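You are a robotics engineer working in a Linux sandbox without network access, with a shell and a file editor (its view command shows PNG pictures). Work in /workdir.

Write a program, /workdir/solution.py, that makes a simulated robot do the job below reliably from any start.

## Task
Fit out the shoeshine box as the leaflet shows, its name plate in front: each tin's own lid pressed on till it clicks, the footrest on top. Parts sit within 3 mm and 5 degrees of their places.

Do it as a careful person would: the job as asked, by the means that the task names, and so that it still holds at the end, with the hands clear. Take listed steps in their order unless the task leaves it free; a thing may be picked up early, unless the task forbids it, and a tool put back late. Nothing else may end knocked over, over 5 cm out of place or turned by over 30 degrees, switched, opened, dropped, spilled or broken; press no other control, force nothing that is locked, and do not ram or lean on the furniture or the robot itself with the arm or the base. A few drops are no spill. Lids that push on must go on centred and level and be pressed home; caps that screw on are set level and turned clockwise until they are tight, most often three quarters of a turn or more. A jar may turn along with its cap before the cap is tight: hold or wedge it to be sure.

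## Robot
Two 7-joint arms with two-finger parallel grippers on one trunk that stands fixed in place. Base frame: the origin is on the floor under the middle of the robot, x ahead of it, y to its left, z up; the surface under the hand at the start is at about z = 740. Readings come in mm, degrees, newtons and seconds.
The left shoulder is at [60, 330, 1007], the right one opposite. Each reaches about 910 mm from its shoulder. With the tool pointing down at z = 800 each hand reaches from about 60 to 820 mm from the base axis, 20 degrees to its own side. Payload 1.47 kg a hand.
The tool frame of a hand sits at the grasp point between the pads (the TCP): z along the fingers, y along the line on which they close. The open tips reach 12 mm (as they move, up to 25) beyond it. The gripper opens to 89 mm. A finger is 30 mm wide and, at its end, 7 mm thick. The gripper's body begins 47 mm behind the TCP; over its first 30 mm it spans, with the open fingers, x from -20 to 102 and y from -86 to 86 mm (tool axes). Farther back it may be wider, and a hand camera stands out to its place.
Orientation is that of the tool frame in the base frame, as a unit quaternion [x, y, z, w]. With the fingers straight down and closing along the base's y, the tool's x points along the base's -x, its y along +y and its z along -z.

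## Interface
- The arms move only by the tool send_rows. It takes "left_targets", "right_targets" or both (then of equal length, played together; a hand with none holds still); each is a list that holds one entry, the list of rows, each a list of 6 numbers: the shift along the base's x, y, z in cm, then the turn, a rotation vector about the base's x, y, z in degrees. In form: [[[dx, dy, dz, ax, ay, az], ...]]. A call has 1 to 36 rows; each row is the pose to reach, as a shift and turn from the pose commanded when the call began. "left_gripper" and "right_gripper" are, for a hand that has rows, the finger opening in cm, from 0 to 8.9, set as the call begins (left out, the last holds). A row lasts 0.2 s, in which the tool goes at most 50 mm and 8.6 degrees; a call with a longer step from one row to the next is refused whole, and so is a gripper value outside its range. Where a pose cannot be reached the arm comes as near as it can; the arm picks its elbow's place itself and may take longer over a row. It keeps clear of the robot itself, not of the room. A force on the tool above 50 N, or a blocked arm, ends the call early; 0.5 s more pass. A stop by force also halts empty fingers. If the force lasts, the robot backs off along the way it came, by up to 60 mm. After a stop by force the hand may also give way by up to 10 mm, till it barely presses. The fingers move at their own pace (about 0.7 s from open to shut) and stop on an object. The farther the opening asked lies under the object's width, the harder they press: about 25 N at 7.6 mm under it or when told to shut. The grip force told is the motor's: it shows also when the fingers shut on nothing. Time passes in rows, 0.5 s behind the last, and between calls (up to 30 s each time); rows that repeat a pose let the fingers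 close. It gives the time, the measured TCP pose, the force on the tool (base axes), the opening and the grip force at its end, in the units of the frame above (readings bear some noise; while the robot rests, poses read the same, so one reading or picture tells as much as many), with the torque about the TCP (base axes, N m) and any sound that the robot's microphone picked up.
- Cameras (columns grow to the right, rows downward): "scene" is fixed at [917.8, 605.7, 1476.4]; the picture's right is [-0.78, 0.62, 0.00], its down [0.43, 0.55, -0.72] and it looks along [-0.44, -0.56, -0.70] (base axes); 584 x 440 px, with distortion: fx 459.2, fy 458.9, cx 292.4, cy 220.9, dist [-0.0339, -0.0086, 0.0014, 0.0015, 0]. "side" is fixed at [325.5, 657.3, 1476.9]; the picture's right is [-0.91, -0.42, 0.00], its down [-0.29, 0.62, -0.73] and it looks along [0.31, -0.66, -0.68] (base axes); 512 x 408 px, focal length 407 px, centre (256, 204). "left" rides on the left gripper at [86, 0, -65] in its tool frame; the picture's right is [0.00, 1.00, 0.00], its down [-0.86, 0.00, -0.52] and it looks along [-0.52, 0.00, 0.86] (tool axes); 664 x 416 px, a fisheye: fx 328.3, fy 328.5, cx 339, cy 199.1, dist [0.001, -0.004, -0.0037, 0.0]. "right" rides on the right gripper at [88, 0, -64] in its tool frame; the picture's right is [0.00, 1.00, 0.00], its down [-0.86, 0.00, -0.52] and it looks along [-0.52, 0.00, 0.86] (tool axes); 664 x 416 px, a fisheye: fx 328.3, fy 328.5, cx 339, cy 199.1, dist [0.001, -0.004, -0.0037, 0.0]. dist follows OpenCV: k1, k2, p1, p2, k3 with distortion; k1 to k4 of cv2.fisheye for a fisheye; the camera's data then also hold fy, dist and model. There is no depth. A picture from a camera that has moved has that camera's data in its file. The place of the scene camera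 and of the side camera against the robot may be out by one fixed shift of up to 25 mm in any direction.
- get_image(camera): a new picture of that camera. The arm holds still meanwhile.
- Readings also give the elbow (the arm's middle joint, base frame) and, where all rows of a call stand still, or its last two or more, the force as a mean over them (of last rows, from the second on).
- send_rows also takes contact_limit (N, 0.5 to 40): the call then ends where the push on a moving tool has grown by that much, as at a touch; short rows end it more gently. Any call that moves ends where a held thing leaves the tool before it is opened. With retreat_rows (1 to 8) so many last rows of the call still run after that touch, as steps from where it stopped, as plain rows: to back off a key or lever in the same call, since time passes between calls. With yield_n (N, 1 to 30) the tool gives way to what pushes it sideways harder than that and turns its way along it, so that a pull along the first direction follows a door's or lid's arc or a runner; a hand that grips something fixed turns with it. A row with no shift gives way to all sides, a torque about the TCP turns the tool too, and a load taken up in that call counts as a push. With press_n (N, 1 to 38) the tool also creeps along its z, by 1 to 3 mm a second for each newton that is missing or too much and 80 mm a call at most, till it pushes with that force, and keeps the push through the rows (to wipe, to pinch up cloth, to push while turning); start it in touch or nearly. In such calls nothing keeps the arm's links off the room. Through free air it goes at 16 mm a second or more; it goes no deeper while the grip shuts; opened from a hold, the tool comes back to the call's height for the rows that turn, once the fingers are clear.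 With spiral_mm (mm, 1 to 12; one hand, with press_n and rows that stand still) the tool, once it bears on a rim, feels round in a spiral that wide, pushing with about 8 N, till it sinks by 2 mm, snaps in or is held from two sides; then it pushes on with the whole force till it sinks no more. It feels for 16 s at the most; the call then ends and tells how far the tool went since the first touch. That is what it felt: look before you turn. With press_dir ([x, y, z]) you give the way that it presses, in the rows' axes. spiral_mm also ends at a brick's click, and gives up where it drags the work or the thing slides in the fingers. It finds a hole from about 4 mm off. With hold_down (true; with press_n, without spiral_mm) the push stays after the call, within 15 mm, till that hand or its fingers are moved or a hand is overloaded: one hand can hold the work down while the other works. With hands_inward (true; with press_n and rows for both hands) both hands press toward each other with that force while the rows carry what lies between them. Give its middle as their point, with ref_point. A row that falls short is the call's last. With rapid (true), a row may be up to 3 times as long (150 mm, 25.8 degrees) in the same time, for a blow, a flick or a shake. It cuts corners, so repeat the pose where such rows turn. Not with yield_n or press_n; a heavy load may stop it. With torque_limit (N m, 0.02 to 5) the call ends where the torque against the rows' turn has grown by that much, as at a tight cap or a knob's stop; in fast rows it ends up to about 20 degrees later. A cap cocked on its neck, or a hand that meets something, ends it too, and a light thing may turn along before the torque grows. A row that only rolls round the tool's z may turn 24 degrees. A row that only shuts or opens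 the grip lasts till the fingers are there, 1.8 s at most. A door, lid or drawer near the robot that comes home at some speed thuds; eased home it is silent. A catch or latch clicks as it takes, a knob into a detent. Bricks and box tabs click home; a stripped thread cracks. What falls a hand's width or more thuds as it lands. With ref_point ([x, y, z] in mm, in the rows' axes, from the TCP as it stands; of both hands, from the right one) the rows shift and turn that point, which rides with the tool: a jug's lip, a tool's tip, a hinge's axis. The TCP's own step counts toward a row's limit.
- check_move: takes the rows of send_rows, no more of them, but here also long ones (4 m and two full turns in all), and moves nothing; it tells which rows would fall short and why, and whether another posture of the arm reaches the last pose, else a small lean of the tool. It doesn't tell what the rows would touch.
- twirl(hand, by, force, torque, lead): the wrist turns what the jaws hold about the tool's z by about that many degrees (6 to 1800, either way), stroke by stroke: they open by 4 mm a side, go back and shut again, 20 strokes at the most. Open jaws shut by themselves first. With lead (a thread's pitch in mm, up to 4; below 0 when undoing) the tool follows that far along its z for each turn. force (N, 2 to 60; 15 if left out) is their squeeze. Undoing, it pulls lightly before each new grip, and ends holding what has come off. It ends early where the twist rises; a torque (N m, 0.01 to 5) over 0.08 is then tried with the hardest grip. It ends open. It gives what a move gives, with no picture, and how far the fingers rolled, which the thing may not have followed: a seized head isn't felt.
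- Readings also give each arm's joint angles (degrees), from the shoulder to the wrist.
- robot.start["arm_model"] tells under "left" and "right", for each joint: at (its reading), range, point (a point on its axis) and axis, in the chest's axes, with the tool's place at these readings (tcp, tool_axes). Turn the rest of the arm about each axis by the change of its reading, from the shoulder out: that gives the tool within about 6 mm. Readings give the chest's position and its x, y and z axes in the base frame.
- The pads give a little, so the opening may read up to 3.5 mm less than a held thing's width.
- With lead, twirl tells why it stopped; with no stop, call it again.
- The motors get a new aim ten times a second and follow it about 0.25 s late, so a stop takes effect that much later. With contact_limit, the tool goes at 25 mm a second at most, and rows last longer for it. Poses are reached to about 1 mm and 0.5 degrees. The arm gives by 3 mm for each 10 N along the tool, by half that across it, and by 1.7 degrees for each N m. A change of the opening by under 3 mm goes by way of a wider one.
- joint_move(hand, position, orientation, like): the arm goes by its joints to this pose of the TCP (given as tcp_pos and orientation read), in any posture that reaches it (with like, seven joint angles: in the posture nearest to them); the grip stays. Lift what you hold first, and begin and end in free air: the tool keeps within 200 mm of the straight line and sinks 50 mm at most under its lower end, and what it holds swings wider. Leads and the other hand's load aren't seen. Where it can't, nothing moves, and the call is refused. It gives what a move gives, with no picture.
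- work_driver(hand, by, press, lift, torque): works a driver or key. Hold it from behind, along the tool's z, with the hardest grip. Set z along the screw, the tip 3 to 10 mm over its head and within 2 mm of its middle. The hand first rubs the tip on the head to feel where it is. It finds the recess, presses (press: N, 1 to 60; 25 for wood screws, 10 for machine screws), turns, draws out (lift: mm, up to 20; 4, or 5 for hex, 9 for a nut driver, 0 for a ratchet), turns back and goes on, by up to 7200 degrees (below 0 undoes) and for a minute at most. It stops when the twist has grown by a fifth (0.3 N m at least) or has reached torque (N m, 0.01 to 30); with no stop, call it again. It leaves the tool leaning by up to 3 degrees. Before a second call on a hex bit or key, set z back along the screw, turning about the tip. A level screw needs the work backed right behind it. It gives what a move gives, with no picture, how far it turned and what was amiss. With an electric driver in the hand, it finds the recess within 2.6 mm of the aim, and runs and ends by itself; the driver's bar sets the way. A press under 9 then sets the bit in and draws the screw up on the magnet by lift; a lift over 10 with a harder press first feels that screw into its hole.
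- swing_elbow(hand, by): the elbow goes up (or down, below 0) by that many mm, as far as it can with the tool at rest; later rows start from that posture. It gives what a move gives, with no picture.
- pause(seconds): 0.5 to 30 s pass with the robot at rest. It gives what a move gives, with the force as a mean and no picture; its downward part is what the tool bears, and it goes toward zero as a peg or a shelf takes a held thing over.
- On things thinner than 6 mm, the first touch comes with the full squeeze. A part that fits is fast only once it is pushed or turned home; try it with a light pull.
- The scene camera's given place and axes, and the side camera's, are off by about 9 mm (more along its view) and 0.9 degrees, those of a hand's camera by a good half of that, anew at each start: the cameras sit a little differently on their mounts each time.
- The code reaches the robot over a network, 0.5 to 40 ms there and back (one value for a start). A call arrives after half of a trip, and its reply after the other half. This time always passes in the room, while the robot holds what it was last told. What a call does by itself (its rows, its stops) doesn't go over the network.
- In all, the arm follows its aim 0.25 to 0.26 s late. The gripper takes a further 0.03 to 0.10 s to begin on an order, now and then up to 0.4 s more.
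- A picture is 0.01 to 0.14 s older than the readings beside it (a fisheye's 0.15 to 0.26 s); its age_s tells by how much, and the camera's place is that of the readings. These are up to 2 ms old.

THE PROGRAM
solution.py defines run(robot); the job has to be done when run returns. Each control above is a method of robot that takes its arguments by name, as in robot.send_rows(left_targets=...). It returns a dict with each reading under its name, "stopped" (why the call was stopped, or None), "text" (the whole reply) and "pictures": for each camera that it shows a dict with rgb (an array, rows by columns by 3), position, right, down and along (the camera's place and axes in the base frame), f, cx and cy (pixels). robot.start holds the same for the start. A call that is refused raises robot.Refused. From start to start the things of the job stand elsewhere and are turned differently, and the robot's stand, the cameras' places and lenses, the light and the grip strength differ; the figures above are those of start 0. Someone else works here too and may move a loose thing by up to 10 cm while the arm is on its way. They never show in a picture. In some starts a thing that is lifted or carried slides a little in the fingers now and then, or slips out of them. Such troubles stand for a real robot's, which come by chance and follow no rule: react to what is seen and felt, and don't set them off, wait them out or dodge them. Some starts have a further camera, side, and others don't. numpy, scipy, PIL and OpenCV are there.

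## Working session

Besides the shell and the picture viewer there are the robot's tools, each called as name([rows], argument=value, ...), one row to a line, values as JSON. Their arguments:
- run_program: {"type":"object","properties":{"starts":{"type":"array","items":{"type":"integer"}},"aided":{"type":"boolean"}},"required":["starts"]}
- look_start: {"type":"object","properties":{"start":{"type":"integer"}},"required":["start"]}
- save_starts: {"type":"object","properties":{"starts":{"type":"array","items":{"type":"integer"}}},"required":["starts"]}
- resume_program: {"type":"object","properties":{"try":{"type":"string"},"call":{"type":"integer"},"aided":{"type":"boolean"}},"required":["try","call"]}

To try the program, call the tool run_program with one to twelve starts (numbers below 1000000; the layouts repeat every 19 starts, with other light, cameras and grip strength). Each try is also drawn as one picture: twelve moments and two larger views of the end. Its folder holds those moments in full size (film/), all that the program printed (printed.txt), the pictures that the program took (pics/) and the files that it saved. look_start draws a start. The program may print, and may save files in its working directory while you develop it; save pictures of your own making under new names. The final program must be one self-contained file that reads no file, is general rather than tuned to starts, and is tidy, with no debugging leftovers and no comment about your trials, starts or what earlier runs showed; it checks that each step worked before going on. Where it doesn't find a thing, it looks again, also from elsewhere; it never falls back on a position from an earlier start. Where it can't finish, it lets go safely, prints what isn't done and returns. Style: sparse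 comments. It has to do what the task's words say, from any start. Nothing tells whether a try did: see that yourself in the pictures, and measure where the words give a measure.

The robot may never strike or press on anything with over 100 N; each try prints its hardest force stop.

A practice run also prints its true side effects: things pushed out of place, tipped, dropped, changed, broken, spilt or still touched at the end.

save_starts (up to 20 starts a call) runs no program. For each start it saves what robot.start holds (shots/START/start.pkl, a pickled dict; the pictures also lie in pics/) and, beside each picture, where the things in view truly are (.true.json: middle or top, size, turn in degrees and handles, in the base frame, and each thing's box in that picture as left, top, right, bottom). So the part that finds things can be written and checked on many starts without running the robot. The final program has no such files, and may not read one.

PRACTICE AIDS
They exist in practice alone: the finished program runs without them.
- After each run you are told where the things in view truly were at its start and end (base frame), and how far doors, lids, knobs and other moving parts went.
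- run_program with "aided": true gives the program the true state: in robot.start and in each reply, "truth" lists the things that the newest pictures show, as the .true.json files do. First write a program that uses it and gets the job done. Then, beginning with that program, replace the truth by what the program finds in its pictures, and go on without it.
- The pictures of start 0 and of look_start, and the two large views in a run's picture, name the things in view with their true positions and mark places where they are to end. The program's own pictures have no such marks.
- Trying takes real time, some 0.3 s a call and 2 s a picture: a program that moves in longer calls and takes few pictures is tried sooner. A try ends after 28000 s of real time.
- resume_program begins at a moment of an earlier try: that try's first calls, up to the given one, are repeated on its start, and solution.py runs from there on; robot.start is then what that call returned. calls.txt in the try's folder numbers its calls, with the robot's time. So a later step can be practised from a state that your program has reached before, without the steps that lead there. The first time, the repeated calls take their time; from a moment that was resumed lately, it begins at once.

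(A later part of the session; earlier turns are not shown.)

View /workdir/v/b.png

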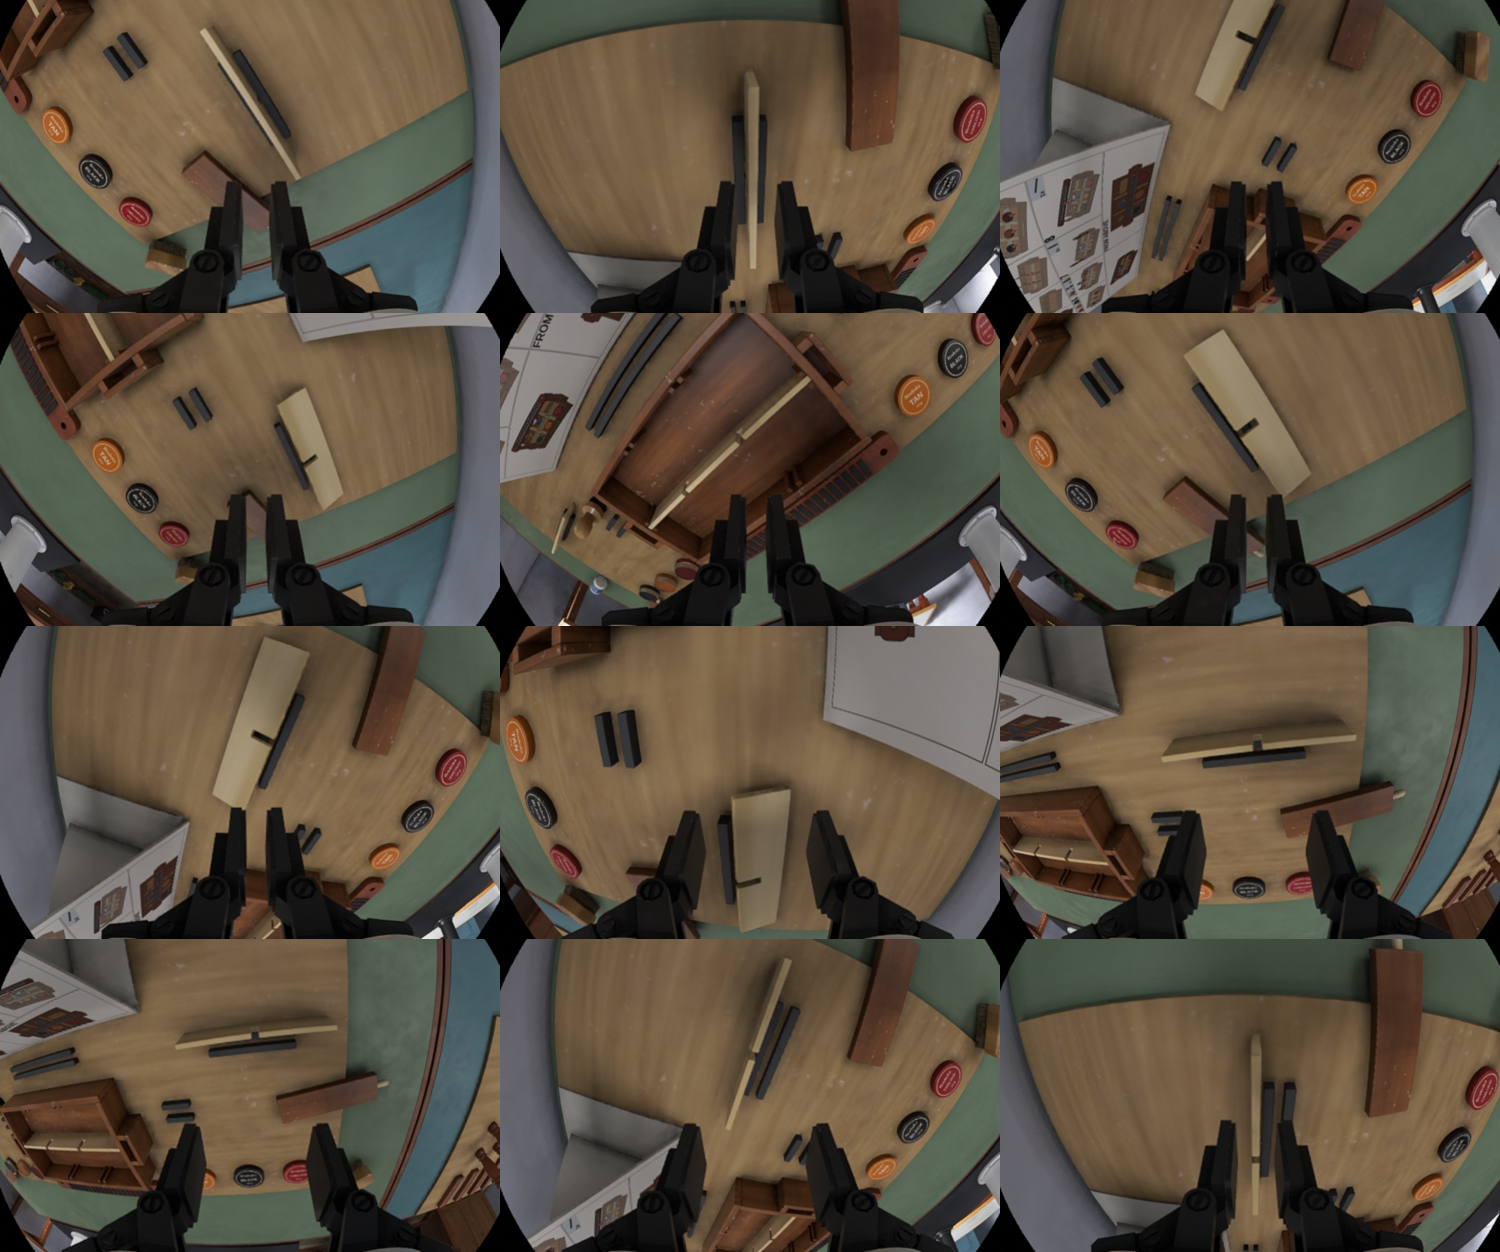

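View /workdir/v/a.png

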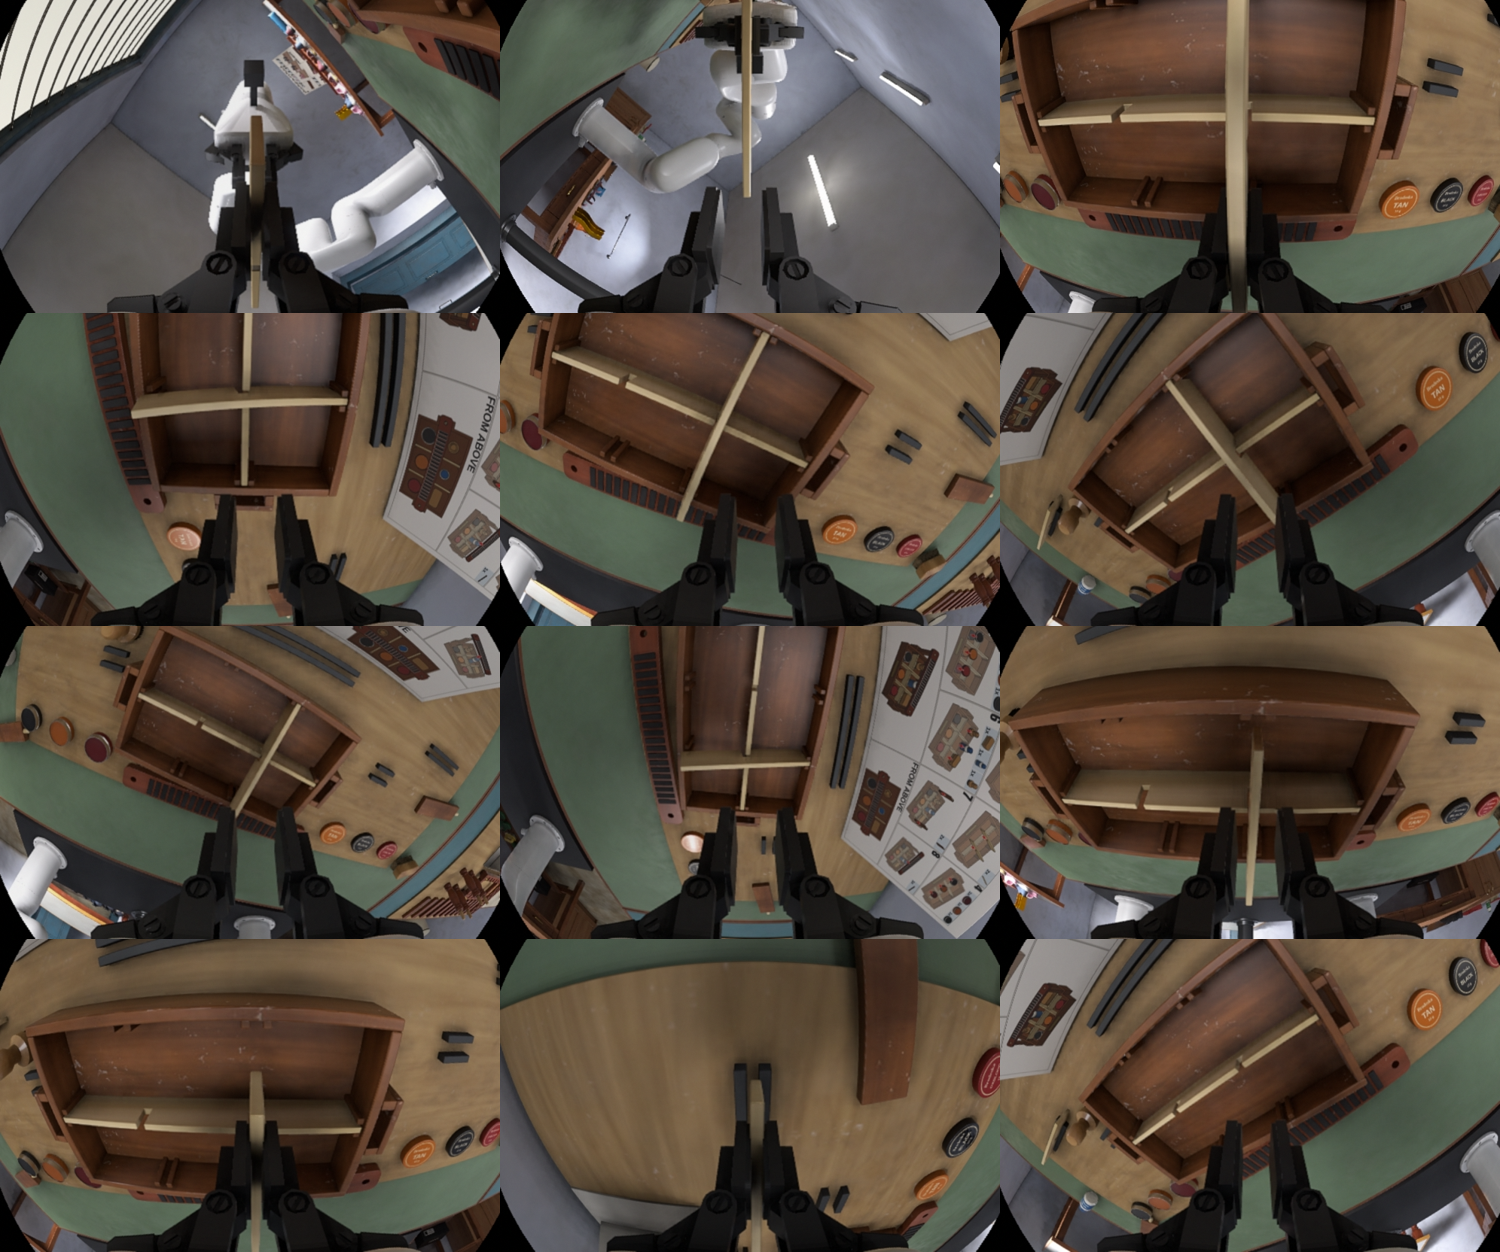

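```bash
cd /workdir && cat src/c_view.py
```

```text
# ---------------------------------------------------------------- pictures

HUE_LOW, HUE_STEP, HUE_CELLS = np.array([-0.9, -0.7, 2.4]), np.array([0.0125, 0.0175, 0.15]), (200, 130, 24)


def hue(rgb):
    r, g, b = np.moveaxis(np.log(np.maximum(rgb, 0) + 6), -1, 0)
    return np.stack([r - g, g - b, (r + g + b) / 3], -1)


def colour_table():
    """Log likelihood of each colour under each material."""
    axes = [low + step * np.arange(n) for low, step, n in zip(HUE_LOW, HUE_STEP, HUE_CELLS)]
    t = np.linspace(-1, 1, 41)
    share = np.exp(-2 * t * t) / np.exp(-2 * t * t).sum()
    table = []
    for *colours, stray in COLOURS.values():
        line = hue(np.stack([np.interp(t, (-1, 0, 1), c) for c in np.transpose(colours)], 1))
        bells = [np.exp(-0.5 * ((axis - line[:, k, None]) / s) ** 2) / (2.5 * s)
                 for k, (axis, s) in enumerate(zip(axes, (stray, 1.3 * stray, 0.2)))]
        table.append(np.log(np.einsum('t,ti,tj,tk->ijk', share, *bells, optimize=True) + 0.3).ravel())
    return np.array([np.max(table, 0) - 0.5] + table, np.float32)


LIKELIHOOD, CHANCE = colour_table(), np.random.default_rng(1)


class View:
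    """A fisheye picture; mount holds the camera's shift and turn against its given place."""

    def __init__(self, picture, mount, tool, width):
        self.picture, self.mount, self.tool = picture, mount, tool
        u, _, v = np.linalg.svd(np.array([picture['right'], picture['down'], picture['along']], float).T)
        self.given = pose(picture['position'], u @ v)
        self.focus = np.array([picture['f'], picture.get('fy', picture['f'])])
        self.middle = np.array([picture['cx'], picture['cy']])
        self.lens = [float(k) for k in picture['dist']]
        self.rgb = cv2.GaussianBlur(picture['rgb'].astype(np.float32), (0, 0), 0.7)
        self.rgb *= 110 / np.median(self.rgb[::4, ::4])
        self.hand = Thing('hand', Shape(finger_bodies(width), 0), tool)
        self.cells = self.grain = None
        self.balance = np.ones(3)
        self.place()

    def place(self, step=0.0):
        fix = self.mount + step
        self.T = self.given @ pose(fix[:3], rot(fix[3:]))
        self.eye, self.layers, self.backdrop = self.T[:3, 3], {}, None

    def _bend(self, t):
        k, t2 = self.lens, t * t
        return 1 + t2 * (k[0] + t2 * (k[1] + t2 * (k[2] + t2 * k[3])))

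    def pixels(self, x, y, z):
        r = np.sqrt(x * x + y * y) + 1e-6
        t = np.minimum(np.arctan2(r, z), 1.5)
        scale = t * self._bend(t) / r
        return (x * scale * float(self.focus[0]) + float(self.middle[0]),
                y * scale * float(self.focus[1]) + float(self.middle[1]))

    def project(self, points):
        return np.stack(self.pixels(*((points - self.eye) @ self.T[:3, :3]).T), -1)

    def rays(self, pixels):
        m = (pixels - self.middle) / self.focus
        t = d = np.linalg.norm(m, axis=-1) + 1e-9
        for _ in range(4):
            t = d / self._bend(t)
        return np.c_[m * (np.sin(t) / d)[:, None], np.cos(t)] @ self.T[:3, :3].T

    def shows(self, pixels):
        size = np.array(self.rgb.shape[1::-1])
        return ((pixels > 4) & (pixels < size - 5)).all(-1) & (np.linalg.norm(pixels - self.middle, axis=-1) < 325)

    def set_backdrop(self, things):
        """Notes, at half size, what the known things leave unexplained in the picture."""
        key = [(id(t), t.T.tobytes()) for t in things]
        if key == self.backdrop:
            return
        rgb = self.rgb[::2, ::2]
        if not self.layers:
            grid = np.mgrid[:rgb.shape[0], :rgb.shape[1]][::-1].reshape(2, -1).T * 2.0
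            self.grid = self.rays(grid).astype(np.float32)
            self.free = np.where(self.shows(grid), cast([self.hand], self.eye, self.grid, 3.0)[0], 0)
        self.depth, material = self.free.astype(np.float32), np.zeros(len(self.free), int)
        for k, thing in zip(key, things):
            if k not in self.layers:
                depth, kind = cast([thing], self.eye, self.grid)
                hit = np.flatnonzero(depth < np.inf)
                self.layers[k] = hit, depth[hit].astype(np.float32), kind[hit].astype(np.uint8)
            hit, depth, kind = self.layers[k]
            front = depth < self.depth[hit]
            self.depth[hit[front]], material[hit[front]] = depth[front], kind[front]
        self.layers, self.backdrop = {k: self.layers[k] for k in key}, key
        rgb = rgb.reshape(-1, 3)
        ground = np.flatnonzero(np.isin(material, (1, 2, 3)) & (self.depth < 550))[::5]
        if len(ground) > 200:
            ground = ground[material[ground] < 3] if np.sum(material[ground] < 3) > 500 else ground
            ratio = np.array([c[1] for c in COLOURS.values()])[material[ground] - 1] / (rgb[ground] + 1)
            self.balance = np.median(ratio / ratio[:, 1:2], 0) * np.median(ratio[:, 1])
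        cells = np.clip(np.rint((hue(rgb * self.balance) - HUE_LOW) / HUE_STEP), 0, np.array(HUE_CELLS) - 1).astype(int)
        self.cells = np.ravel_multi_index(cells.T, HUE_CELLS)
        self.explained = LIKELIHOOD[material, self.cells]

    def gain(self, material, at):
        return np.clip(LIKELIHOOD[material, self.cells[at]] - self.explained[at], -2.5, 2.5)

    def edge_grain(self):
        """Strength and doubled angle of the edge at each pixel, as a vector."""
        if self.grain is None:
            tinted = 2.5 * self.rgb - 1.5 * self.rgb.mean(2, keepdims=True)
            level = self.rgb.mean(2, keepdims=True) + 60
            gx, gy = (cv2.Sobel(tinted, -1, k, 1 - k, scale=0.125) / level for k in (1, 0))
            grain = np.dstack([(gx * gx - gy * gy).sum(2), 2 * (gx * gy).sum(2)])
            power = (gx * gx + gy * gy).sum(2)
            grain /= (0.5 * (power + cv2.dilate(power, np.ones((5, 5)))) + 0.05 ** 2)[..., None]
            self.grain = cv2.GaussianBlur(grain, (0, 0), 1.0).reshape(-1, 2).T.copy()
        return self.grain

    def locate(self, x, y, z):
        """For points in the camera's frame: their pixel, its half-size cell, and whether they are in sight."""
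        u, v = self.pixels(x, y, z)
        h, w = self.rgb.shape[:2]
        at = (np.clip(v * 0.5 + 0.5, 0, (h - 1) // 2).astype(int) * ((w + 1) // 2)
              + np.clip(u * 0.5 + 0.5, 0, (w - 1) // 2).astype(int))
        return u, v, at, (self.depth[at] + 5) ** 2 > x * x + y * y + z * z

    def edges_in_sight(self, thing, others):
        """The thing's edge samples that show, their pixels and their normals in the picture."""
        edges = thing.shape.edges
        to_eye = apply(inv(thing.T), self.eye) - edges[:, :3]
        a, b = (np.sum(edges[:, k:k + 3] * to_eye, 1) > 0 for k in (6, 9))
        edges = edges[(a ^ b) | (a & b & (edges[:, 12] > 0))]
        points = apply(thing.T, edges[:, :3])
        pixels = self.project(points)
        along = self.project(apply(thing.T, edges[:, :3] + edges[:, 3:6])) - pixels
        far, rays = np.linalg.norm(points - self.eye, axis=1), unit(points - self.eye)
        keep = self.shows(pixels) & (np.linalg.norm(along, axis=1) * far > 0.25 * self.focus[0])
        edges, pixels, along, far, rays = (v[keep] for v in (edges, pixels, along, far, rays))
        keep = ((cast([thing] + [o for o in others if o is not thing], self.eye, rays)[0] > far - 1.5)
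                & (cast([self.hand], self.eye, rays, 2.0)[0] > far))
        return edges[keep], pixels[keep], unit(along[keep]) @ [[0, 1], [-1, 0]]

    def edge_near(self, pixels, normals, spread):
        """The likeliest edge across each point: its offset along the normal and its weight."""
        steps = np.arange(-np.ceil(2.5 * spread) - 2, np.ceil(2.5 * spread) + 2.1, 0.5)
        line = pixels[:, None] + steps[:, None] * normals[:, None]
        profile = sum(cv2.remap(self.rgb, (line + k * normals[:, None, ::-1] * (1, -1)).astype(np.float32),
                                None, cv2.INTER_CUBIC, borderMode=cv2.BORDER_REPLICATE) for k in (-1.3, 0, 1.3)) / 3
        change = profile[:, 2:] - profile[:, :-2]
        slope = np.linalg.norm(change, axis=2) + np.linalg.norm(change - change.mean(2, keepdims=True), axis=2)
        slope /= profile[:, 1:-1].mean(2) + 60
        before, peak, after = slope[:, :-2], slope[:, 1:-1], slope[:, 2:]
        offset = steps[2:-2] + 0.25 * (before - after) / np.minimum(before - 2 * peak + after, -1e-9)
        weight = np.where((peak > before) & (peak >= after), peak ** 2 / (peak ** 2 + 0.06 ** 2), 0)
        best = (weight * np.exp(-0.5 * (steps[2:-2] / spread) ** 2)).argmax(1)[:, None]
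        weight = np.take_along_axis(weight, best, 1)[:, 0]
        return np.take_along_axis(offset, best, 1)[:, 0] * (weight > 0), weight


# How freely a fit may shift a thing along, and turn it about, three axes.
FREE = np.array([5, 5, 2, 3, 3, 5])
RESTING = np.array([5, 5, 0.003, 0.002, 0.002, 5])
IN_HAND = np.array([0.3, 0.02, 0.3, 0.02, 0.3, 0.02])
MOUNT_SPREAD = np.array([5, 5, 8, 0.5, 0.5, 0.5])
MOUNT_TRIM = np.array([0.1, 0.1, 0.001, 0.001, 0.001, 0.001])


def fit(thing, views, others, spreads=(4, 2.5, 1.5, 1), freedom=FREE, axes=np.eye(3), mounts=(), play=MOUNT_SPREAD):
    """Moves the thing (and the listed camera mounts) till its edges lie on those in the views.

    Returns the share of its outline that the pictures bear out.
    """
    start, about, step, support = thing.T, thing.centre, np.zeros(6), 0.0
    given, prior = np.concatenate([step, *mounts]), 1 / np.r_[freedom, np.tile(play, len(mounts))] ** 2
    for spread in spreads:
        rows, misses, weights = [], [], []
        for view in views:
            edges, pixels, normals = view.edges_in_sight(thing, others)
            if len(edges) < 4:
                continue
            points = apply(thing.T, edges[:, :3])
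            zoom = max(1, 220 / np.median(np.linalg.norm(points - view.eye, axis=1)))
            pull = np.stack([np.sum((view.project(points + 0.1 * e) - pixels) * normals, 1) * 10 for e in np.eye(3)], 1)
            row = np.zeros((len(points), len(prior)))
            row[:, :6] = np.c_[pull @ axes, np.radians(np.cross(points - thing.centre, pull)) @ axes]
            for k, mount in enumerate(mounts):
                if mount is view.mount:
                    R = view.T[:3, :3]
                    row[:, 6 * k + 6:6 * k + 12] = -np.c_[pull @ R, np.radians(np.cross(points - view.eye, pull)) @ R]
            offset, weight = view.edge_near(pixels, normals, spread * zoom)
            rows.append(row / zoom)
            misses.append(offset / zoom)
            weights.append(weight)
        if not rows:
            return 0.0
        rows, misses, weights = np.concatenate(rows), np.concatenate(misses), np.concatenate(weights)
        now, change = np.concatenate([step, *mounts]) - given, np.zeros(len(prior))
        for _ in range(6):
            w = weights / (1 + ((misses - rows @ change) / (0.6 * spread)) ** 2) ** 2
            change = np.linalg.solve(rows.T @ (rows * w[:, None]) + np.diag(prior), rows.T @ (w * misses) - prior * now)
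        support = np.mean(weights * np.exp(-0.5 * ((misses - rows @ change) / 0.8) ** 2))
        step += change[:6]
        thing.T = nudged(start, np.r_[axes @ step[:3], axes @ step[3:]], about)
        for k, mount in enumerate(mounts):
            mount += change[6 * k + 6:6 * k + 12]
        for view in views if mounts else ():
            view.place()
    return support


def best_fit(thing, starts, views, others, spreads, freedom):
    """Fits copies of a thing from several starts; returns the best support and that copy."""
    copies = [Thing(thing.name, thing.shape, T) for T in starts]
    return max(((fit(copy, views, others, spreads, freedom), copy) for copy in copies), key=lambda result: result[0])


def measure(thing, views, others):
    """Fits a thing as it would rest on the others, unless a free fit is far better."""
    others = [o for o in others if o is not thing]
    views = [v for v in views if np.linalg.norm(v.eye - thing.centre) < 500]
    relief, start = Relief(others), thing.T
    results = [(0.7 * fit(thing, views, others, (3, 2, 1.5, 1)), thing.T)]
    for thing.T in (start, thing.T):
        for spreads in ((3, 2), (1.5, 1)):
            thing.T = relief.settled(thing.shape, thing.T)
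            support = fit(thing, views, others, spreads, RESTING)
        results.append((support, thing.T))
    support, thing.T = max(results, key=lambda result: result[0])
    return support


def notches_shown(divider, views, others):
    """Above zero if the views show gaps where the pose has the notches, and none across from them."""
    notches, mouth = NOTCHES[divider.name]
    inward = np.sign(20 - mouth)
    section = [(x, 0, -inward * Z) for x in (-1, 0, 1)] + [(3 * s, d, s * X) for s in (-1, 1) for d in (4, 9, 14)]
    samples = np.array([[x, y, mouth + inward * depth, *normal] for y in notches for x, depth, normal in section])
    samples = np.r_[samples, samples * (1, 1, -1, 1, 1, -1) + (0, 0, 40, 0, 0, 0)]
    sign, total = np.repeat((1, -1), len(samples) // 2), 0.0
    points, normals = apply(divider.T, samples[:, :3]), samples[:, 3:] @ divider.T[:3, :3].T
    for view in views:
        far, rays = np.linalg.norm(points - view.eye, axis=1), unit(points - view.eye)
        pixels = np.array([view.project(points + k * divider.T[:3, 1]) for k in (-8, 0, 8)], np.float32)
        seen = view.shows(pixels).all(0) & (cast([view.hand, *others], view.eye, rays)[0] > far + 1)
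        before, at, after = cv2.remap(view.rgb, pixels, None, cv2.INTER_LINEAR)
        gap = np.minimum(*(np.linalg.norm(at - side, axis=1) / (np.linalg.norm(side, axis=1) + 30)
                           for side in (before, after)))
        total += np.sum(seen * sign * np.maximum(-np.sum(rays * normals, 1) - 0.2, 0) * (200 / far) ** 2
                        * (np.minimum(gap, 0.25) - 0.08))
    return total


def top_shown(thing, views, others):
    """Above zero if a tin or lid shows polish or lettering where the pose has its top, and none on its underside."""
    disc = np.mgrid[-15:16, -15:16, :1].reshape(3, -1).T
    disc, total = disc[np.linalg.norm(disc, axis=1) < 15], 0.0
    for view in views:
        slant, far = unit(view.eye - thing.centre) @ thing.T[:3, 2], np.linalg.norm(view.eye - thing.centre)
        points = apply(thing.T, disc + thing.shape.centre * (1 + np.sign(slant)))
        pixels = view.project(points).astype(np.float32)
        seen = view.shows(pixels) & (cast([view.hand, *others], view.eye, unit(points - view.eye), 2.0)[0] > far - 25)
        if abs(slant) < 0.5 or far > 340 or seen.mean() < 0.5:
            continue
        sharp, soft = (cv2.remap(rgb, pixels[None, seen], None, cv2.INTER_LINEAR)[0] * view.balance
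                       for rgb in (view.rgb, cv2.GaussianBlur(view.rgb, (0, 0), 660 / far)))
        if thing.kind == 'lid' or 'closed' in thing.name:
            top = np.percentile(abs(sharp - soft).mean(1), 75) > 5
        else:
            red, _, blue = np.median(sharp, 0)
< truncated lines 272-313 >
... 3])
        trust = np.minimum(1, (300 / far[near]) ** 2)

        def towards(samples, k):
            return eye @ samples[:, k:k + 3].T - np.sum(samples[:, :3] * samples[:, k:k + 3], 1)

        def seen_from(points, mask):
            return [(T[:, k, :3] @ points.T + T[:, k, 3:])[mask] for k in range(3)]

        slant = towards(faces, 3) / far[near, None]
        i, j = np.nonzero(slant > 0)
        _, _, at, seen = view.locate(*seen_from(faces[:, :3], slant > 0))
        area = slant[i, j] * seen
        colour[near] += trust * np.bincount(i, area * view.gain(faces[j, 7].astype(int), at), len(near)) * 4 / count
        in_sight = np.bincount(i, area, len(near)) / np.maximum(np.bincount(i, slant[i, j], len(near)), 1e-6)
        sight[near] += trust * in_sight
        if len(edges):
            a, b = towards(edges, 6) > 0, towards(edges, 9) > 0
            drawn = (a ^ b) | (a & b & (edges[:, 12] > 0))
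            i = np.nonzero(drawn)[0]
            u, v, _, seen = view.locate(*seen_from(edges[:, :3], drawn))
            du, dv = view.pixels(*seen_from(edges[:, :3] + edges[:, 3:6], drawn))
            du, dv = du - u, dv - v
            h, w = view.rgb.shape[:2]
            at = np.clip(v + 0.5, 0, h - 1).astype(int) * w + np.clip(u + 0.5, 0, w - 1).astype(int)
            c, s = view.edge_grain()
            agree = (c[at] * (dv * dv - du * du) - 2 * s[at] * du * dv) / (du * du + dv * dv + 1e-3)
            outline[near] += trust * np.bincount(i, agree * seen, len(near)) / np.maximum(drawn.sum(1), 1)
    return colour / (sight + 0.5), outline / (sight + 0.5), sight


class Relief:
    """The height of the highest surface over each square millimetre of the table."""
    LOW, SIZE = (0.0, -950.0), (1250, 1900)

    def __init__(self, things):
        self.height = np.full(self.SIZE, TABLE_Z, np.float32)
        self.grown = {}
        for thing in things:
            if thing.tops[0] != thing.T.tobytes():
                thing.tops = thing.T.tobytes(), *self._tops(thing)
            window, tops = thing.tops[1:]
            self.height[window] = np.maximum(self.height[window], tops)

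    def _tops(self, thing):
        cells = apply(thing.T, thing.shape.corners)[:, :2] - self.LOW
        low, high = (np.clip(v.astype(int), 0, self.SIZE) for v in (cells.min(0), cells.max(0) + 2))
        window = np.s_[low[0]:high[0], low[1]:high[1]]
        spots = np.mgrid[window].reshape(2, -1).T + self.LOW
        depth = np.concatenate([cast([thing], np.c_[batch, np.full(len(batch), 1500)], np.tile(-Z, (len(batch), 1)))[0]
                                for batch in np.array_split(spots, len(spots) // 50000 + 1)])
        return window, (1500 - depth).reshape(high - low).astype(np.float32)

    def under(self, points, margin=0):
        """Height below the points, with all things grown sideways by the margin (or shrunk)."""
        if margin not in self.grown:
            shape = cv2.MORPH_ELLIPSE if margin < 10 else cv2.MORPH_RECT
            disc = cv2.getStructuringElement(shape, (2 * abs(margin) + 1,) * 2)
            self.grown[margin] = (cv2.dilate if margin > 0 else cv2.erode)(self.height, disc)
        i, j = (np.clip(points[..., k] - self.LOW[k] + 0.5, 0, self.SIZE[k] - 1).astype(int) for k in (0, 1))
        return self.grown[margin][i, j]

    def sunk(self, poses, points, margin):
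        """How far below the surface each pose puts the deepest of its points."""
        flat, points = poses.reshape(-1, 4, 4).astype(np.float32), points.astype(np.float32)
        batches = (placed(batch, points) for batch in np.array_split(flat, len(flat) * len(points) // 50000 + 1))
        return np.concatenate([(self.under(p, margin) - p[..., 2]).max(1) for p in batches]).reshape(poses.shape[:-2])

    def lift(self, poses, points, margin, headroom):
        """How far each pose must rise for its points to clear everything."""
        return np.maximum(self.sunk(poses, points, margin) + headroom, 0)

    def rested(self, shape, poses):
        """The poses, raised or lowered till the shape touches what is below it."""
        return pose(np.outer(self.sunk(poses, shape.surface[::len(shape.surface) // 220 + 1], -2), Z)) @ poses

    def settled(self, shape, T):
        """The pose, tilted and lowered till the shape's middle is as low as it can get."""
        for limit in (0.12, 0.06, 0.02):
            points, middle = apply(T, np.r_[shape.corners, shape.surface]), apply(T, shape.centre)
            gap = points[:, 2] - self.under(points, -1)
            near = (gap > -7) & (gap < 4 + 2 * limit * shape.radius)
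            if not near.any():
                break
            levers = np.c_[np.ones(near.sum()), points[near, :2] - middle[:2]]
            lift, a, b = linprog([1, 0, 0], -levers, gap[near], bounds=[(-12, 30), both(limit), both(limit)]).x
            T = nudged(T, np.array([0, 0, lift, np.degrees(b), -np.degrees(a), 0]), middle)
        return T


def search(shape, lies, views, relief, region, seeds, count=3):
    """The likeliest poses of a shape within the region, by trial and selection; without lies, in any turn."""
    tried = [np.zeros((0, 4, 4))]
    for view in views:
        everywhere = np.arange(len(view.cells))
        for material in np.unique(shape.faces[:, 7]).astype(int):
            faces = shape.faces[shape.faces[:, 7] == material]
            fresh = (view.gain(material, everywhere) > 1) & (view.depth > 60) & (view.depth < 520)
            fresh = cv2.erode(fresh.astype(np.uint8).reshape(view.rgb[::2, ::2].shape[:2]), np.ones((2, 2)))
            at = np.flatnonzero(fresh)
            spots = view.eye + view.grid[at] * view.depth[at, None]
            inside = region(spots)
            if not inside.any():
                continue
            n = int(seeds / len(views) * (0.2 + faces[:, 6].sum() / shape.faces[:, 6].sum()))
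            k = CHANCE.choice(np.flatnonzero(inside), n)
            R = Rotation.from_quat(CHANCE.normal(size=(n, 4))).as_matrix()
            if lies:
                usual = rot(np.outer(CHANCE.random(n) * 360, Z)) @ CHANCE.choice(lies, n)
                R[np.arange(n) % 4 > 0] = usual[np.arange(n) % 4 > 0]
            face = np.einsum('nij,nj->ni', R, faces[CHANCE.integers(len(faces), size=n), :3])
            rise = face[:, 2] - (R[:, 2] @ shape.corners.T).min(1)
            rays = view.grid[at[k]]
            tried.append(pose(spots[k] - rays * (rise / np.maximum(-rays[:, 2], 0.3))[:, None] - face, R))
    poses = np.concatenate(tried)
    for size, detail in (1, 0.3), (0.7, 0.3), (0.5, 0.5), (0.35, 0.5), (0.25, 0.5), (0.15, 1), (0.1, 1), (0, 1):
        poses = relief.rested(shape, poses)
        centres = placed(poses, shape.centre[None])[:, 0]
        poses, centres = poses[region(centres)], centres[region(centres)]
        if not len(poses):
            return []
        colour, outline, _ = rate(shape, poses, views, detail)
        order, kept = np.argsort(-colour - 4 * outline), []
        marks = np.c_[centres, poses[:, :3, 2] * (0 if lies else 30)]
        while len(order) and len(kept) < (max(count + 2, int(40 * size)) if size else count):
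            kept.append(order[0])
            order = order[np.linalg.norm(marks[order] - marks[order[0]], axis=1) > 12]
        n = 70 if size else 1
        stride = CHANCE.normal(size=(len(kept), n, 6)) * size * CHANCE.random((len(kept), n, 1)) * 2
        stride[:, 0] = 0
        stride[..., 3:5] *= CHANCE.random((len(kept), n, 1)) < (0.4 if lies else 1)
        R = Rotation.from_rotvec(stride[..., 3:].reshape(-1, 3) * (0.25, 0.25, min(0.6, 16 / shape.radius))).as_matrix()
        about = np.repeat(centres[kept], n, 0)
        shift = about + 9 * stride[..., :3].reshape(-1, 3) - np.einsum('nij,nj->ni', R, about)
        poses = pose(shift, R) @ np.repeat(poses[kept], n, 0)
    return list(poses)


def find_box(views, known, near=None):
    """The rough place of the box, near a pose or anywhere on the board, by ever finer scans round the best poses."""
    for view in views:
        view.set_backdrop(known)
    best, scans = [near], [((12, 12, 1.5), (17, 17, 3), 1)]
    if near is None:
        best = [pose((600, 0, BOARD_Z))]
        scans = [((200, 300, 30), (21, 31, 7), 80), ((8, 8, 4), (5, 5, 5), 10), ((3, 3, 1), (5, 5, 3), 1)]
    for span, count, keep in scans:
        x, y, yaw = np.reshape(np.meshgrid(*map(np.linspace, np.negative(span), span, count)), (3, -1))
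        batches = [T @ pose(np.c_[x, y, 0 * x], rot(np.outer(yaw, Z))) for T in best]
        colour, outline, sight = np.hstack([rate(BOX, poses, views, 0.5 if keep > 1 else 1) for poses in batches])
        best = np.concatenate(batches)[np.argsort(-(colour + 4 * outline) * (sight + 0.5))[:keep]]
    return best[0]


def calibrate(box, views):
    """Finds how each hand camera sits on its mount, and the box with it."""
    mounts = list({id(v.mount): v.mount for v in views}.values())
    shifts = np.mgrid[-18:19:2, -18:19:2, -15:16:5].reshape(3, -1).T
    rows, misses = [], []
    for view in views:
        view.set_backdrop([])
        edges = view.edges_in_sight(box, [])[0]
        if len(edges) < 150:
            continue
        axes, R = np.linalg.svd([box.centre - view.eye])[2][::-1].T, view.T[:3, :3]
        best = shifts[rate(BOX, pose(shifts @ axes.T) @ box.T, [view], 0.5, edges)[1].argmax()]
        row = np.zeros((3, 2 + 6 * len(mounts)))
        k = 2 + 6 * [id(m) for m in mounts].index(id(view.mount))
        row[:, :2] = np.eye(3, 2)
        row[:, k:k + 6] = -np.c_[R, np.radians(np.cross(R.T, box.centre - view.eye)).T]
        rows.append(axes.T @ row * [[1], [1], [0.4]])
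        misses.append(best * (1, 1, 0.4))
    if len(rows) < 3:
        return 0.0
    rows, misses = np.concatenate(rows), np.concatenate(misses)
    prior, change = np.diag(1.5 / np.r_[10, 10, np.tile(MOUNT_SPREAD, len(mounts))] ** 2), np.zeros(rows.shape[1])
    for scale in (20, 10, 5, 3, 2, 2):
        w = 1 / (1 + ((misses - rows @ change) / scale) ** 2)
        change = np.linalg.solve(rows.T @ (rows * w[:, None]) + prior, rows.T @ (w * misses))
    box.T = pose((*change[:2], 0)) @ box.T
    for k, mount in enumerate(mounts):
        mount += change[2 + 6 * k:8 + 6 * k]
    for view in views:
        view.place()
    return fit(box, views, [], (4, 3, 2, 1.5, 1, 1), RESTING, mounts=mounts)


def jiggled(thing, views, slack, axes, about):
    """The pose near a thing's own that the views bear out best, by trial and selection."""
    steps = np.zeros((1, 6))
    for size in (1, 0.7, 0.5, 0.4, 0.3, 0.2):
        steps = np.r_[steps, CHANCE.choice(steps, 400) + CHANCE.normal(size=(400, 6)) * size]
        shift, R = (steps * slack)[:, :3] @ axes.T, rot((steps * slack)[:, 3:] @ axes.T)
        poses = pose(about + shift - R @ about, R) @ thing.T
        colour, outline, _ = rate(thing.shape, poses, views, 0.6)
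        best = np.argsort(0.01 * np.linalg.norm(steps, axis=1) - outline - 0.1 * colour)[:15]
        steps = steps[best]
    return poses[best[0]]


def slid(thing, views):
    """A long thing's pose, shifted lengthwise to where its ends show best."""
    shape, axis = thing.shape, np.ptp(thing.shape.corners, axis=0).argmax()
    poses = thing.T @ pose(np.outer(np.arange(-30, 31), np.eye(3)[axis]))
    colour, outline, _ = rate(shape, poses, views)
    ends = rate(shape, poses, views, edges=shape.edges[abs(shape.edges[:, 3 + axis]) < 0.5])[1]
    return poses[np.argmax(outline + 0.1 * colour + 0.4 * ends)]


def measure_closely(thing, views, others):
    """Measures a thing, and tries whether it leans on something or lies further along."""
    results = [(measure(thing, views, others), thing.T)]
    if results[0][0] < 0.48:
        size = np.ptp(thing.shape.corners, axis=0)
        slack = np.r_[3, 3, 3, np.degrees(10 / np.sqrt(size @ size - size ** 2))]
        thing.T = jiggled(thing, views, slack, thing.T[:3, :3], thing.centre)
        results.append((0.8 * fit(thing, views, others, (2, 1.5, 1)), thing.T))
    if thing.shape.radius > 60:
        thing.T = max(results, key=lambda result: result[0])[1]
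        thing.T = slid(thing, views)
        results.append((0.98 * measure(thing, views, others), thing.T))
    support, thing.T = max(results, key=lambda result: result[0])
    return support


def fit_in_hand(part, tool, views):
    """Finds how a held part has slid or swung between the pads."""
    for view in views:
        view.set_backdrop([])
    part.T = jiggled(part, views, np.array([2, 0, 3, 0, 6, 0]), tool[:3, :3], apply(tool, Z * 12))
    return fit(part, views, [], (2, 1.5, 1), IN_HAND, tool[:3, :3])


def belief(thing, views, support):
    """One figure for how surely the thing is where it is thought to be; above 1 it is there."""
    colour, outline, sight = (v[0] for v in rate(thing.shape, thing.T[None], views))
    return 0.25 * min(colour, 2.5) + 1.5 * outline + support * min(1, 0.4 + sight) + thing.shape.radius / 700 - 0.1


def overlap(a, b):
    """Whether two things reach well into each other; a tin may fill the hollow of a lid."""
    for u, v in ((a, b), (b, a)):
        if u.name in SHAPES and (u.kind, v.kind) != ('tin', 'lid'):
            points, depth = u.shape.faces[:, :3] - 3 * u.shape.faces[:, 3:6], 0.5
            if (u.kind, v.kind) == ('lid', 'tin'):
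                points, depth = u.shape.surface, 2.5
            if (v.shape.material_at(apply(inv(v.T) @ u.T, points), -depth) >= 0).mean() > 0.06:
                return True
    return False


def identify(missing, views, known, region, hints, bar=1.0):
    """Places as many of the missing things as the views show, the surest first; returns those."""
    found, leads, many = [], {}, len(missing) > 3
    while len(found) < len(missing):
        for view in views:
            view.set_backdrop(known + found)
        relief = Relief(known + found)
        for name in {t.name for t in missing if t not in found and not leads.get(t.name)}:
            leads[name] = []
            poses = hints(name)
            for lies, seeds in [(LIES[name.split()[-1]], 3500 if many else 12000)] + [(None, 20000)] * (not many):
                poses += search(SHAPES[name], lies, views, relief, region, seeds)
            for T in poses:
                lead = Thing(name, SHAPES[name], T)
                leads[name].append((belief(lead, views, measure(lead, views, known + found)), lead))
        count = len(found)
        for score, lead in sorted(sum(leads.values(), []), key=lambda pair: -pair[0]):
            waiting = [t for t in missing if t.name == lead.name and t not in found]
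            if score > bar and waiting and tell_ends(lead, views, known + found):
                score = 0.1 + belief(lead, views, measure(lead, views, known + found))
            if score > bar and waiting and not any(overlap(lead, t) for t in known + found):
                waiting[0].T = lead.T
                found.append(waiting[0])
        if len(found) == count:
            break
        leads = {}
    return found
```

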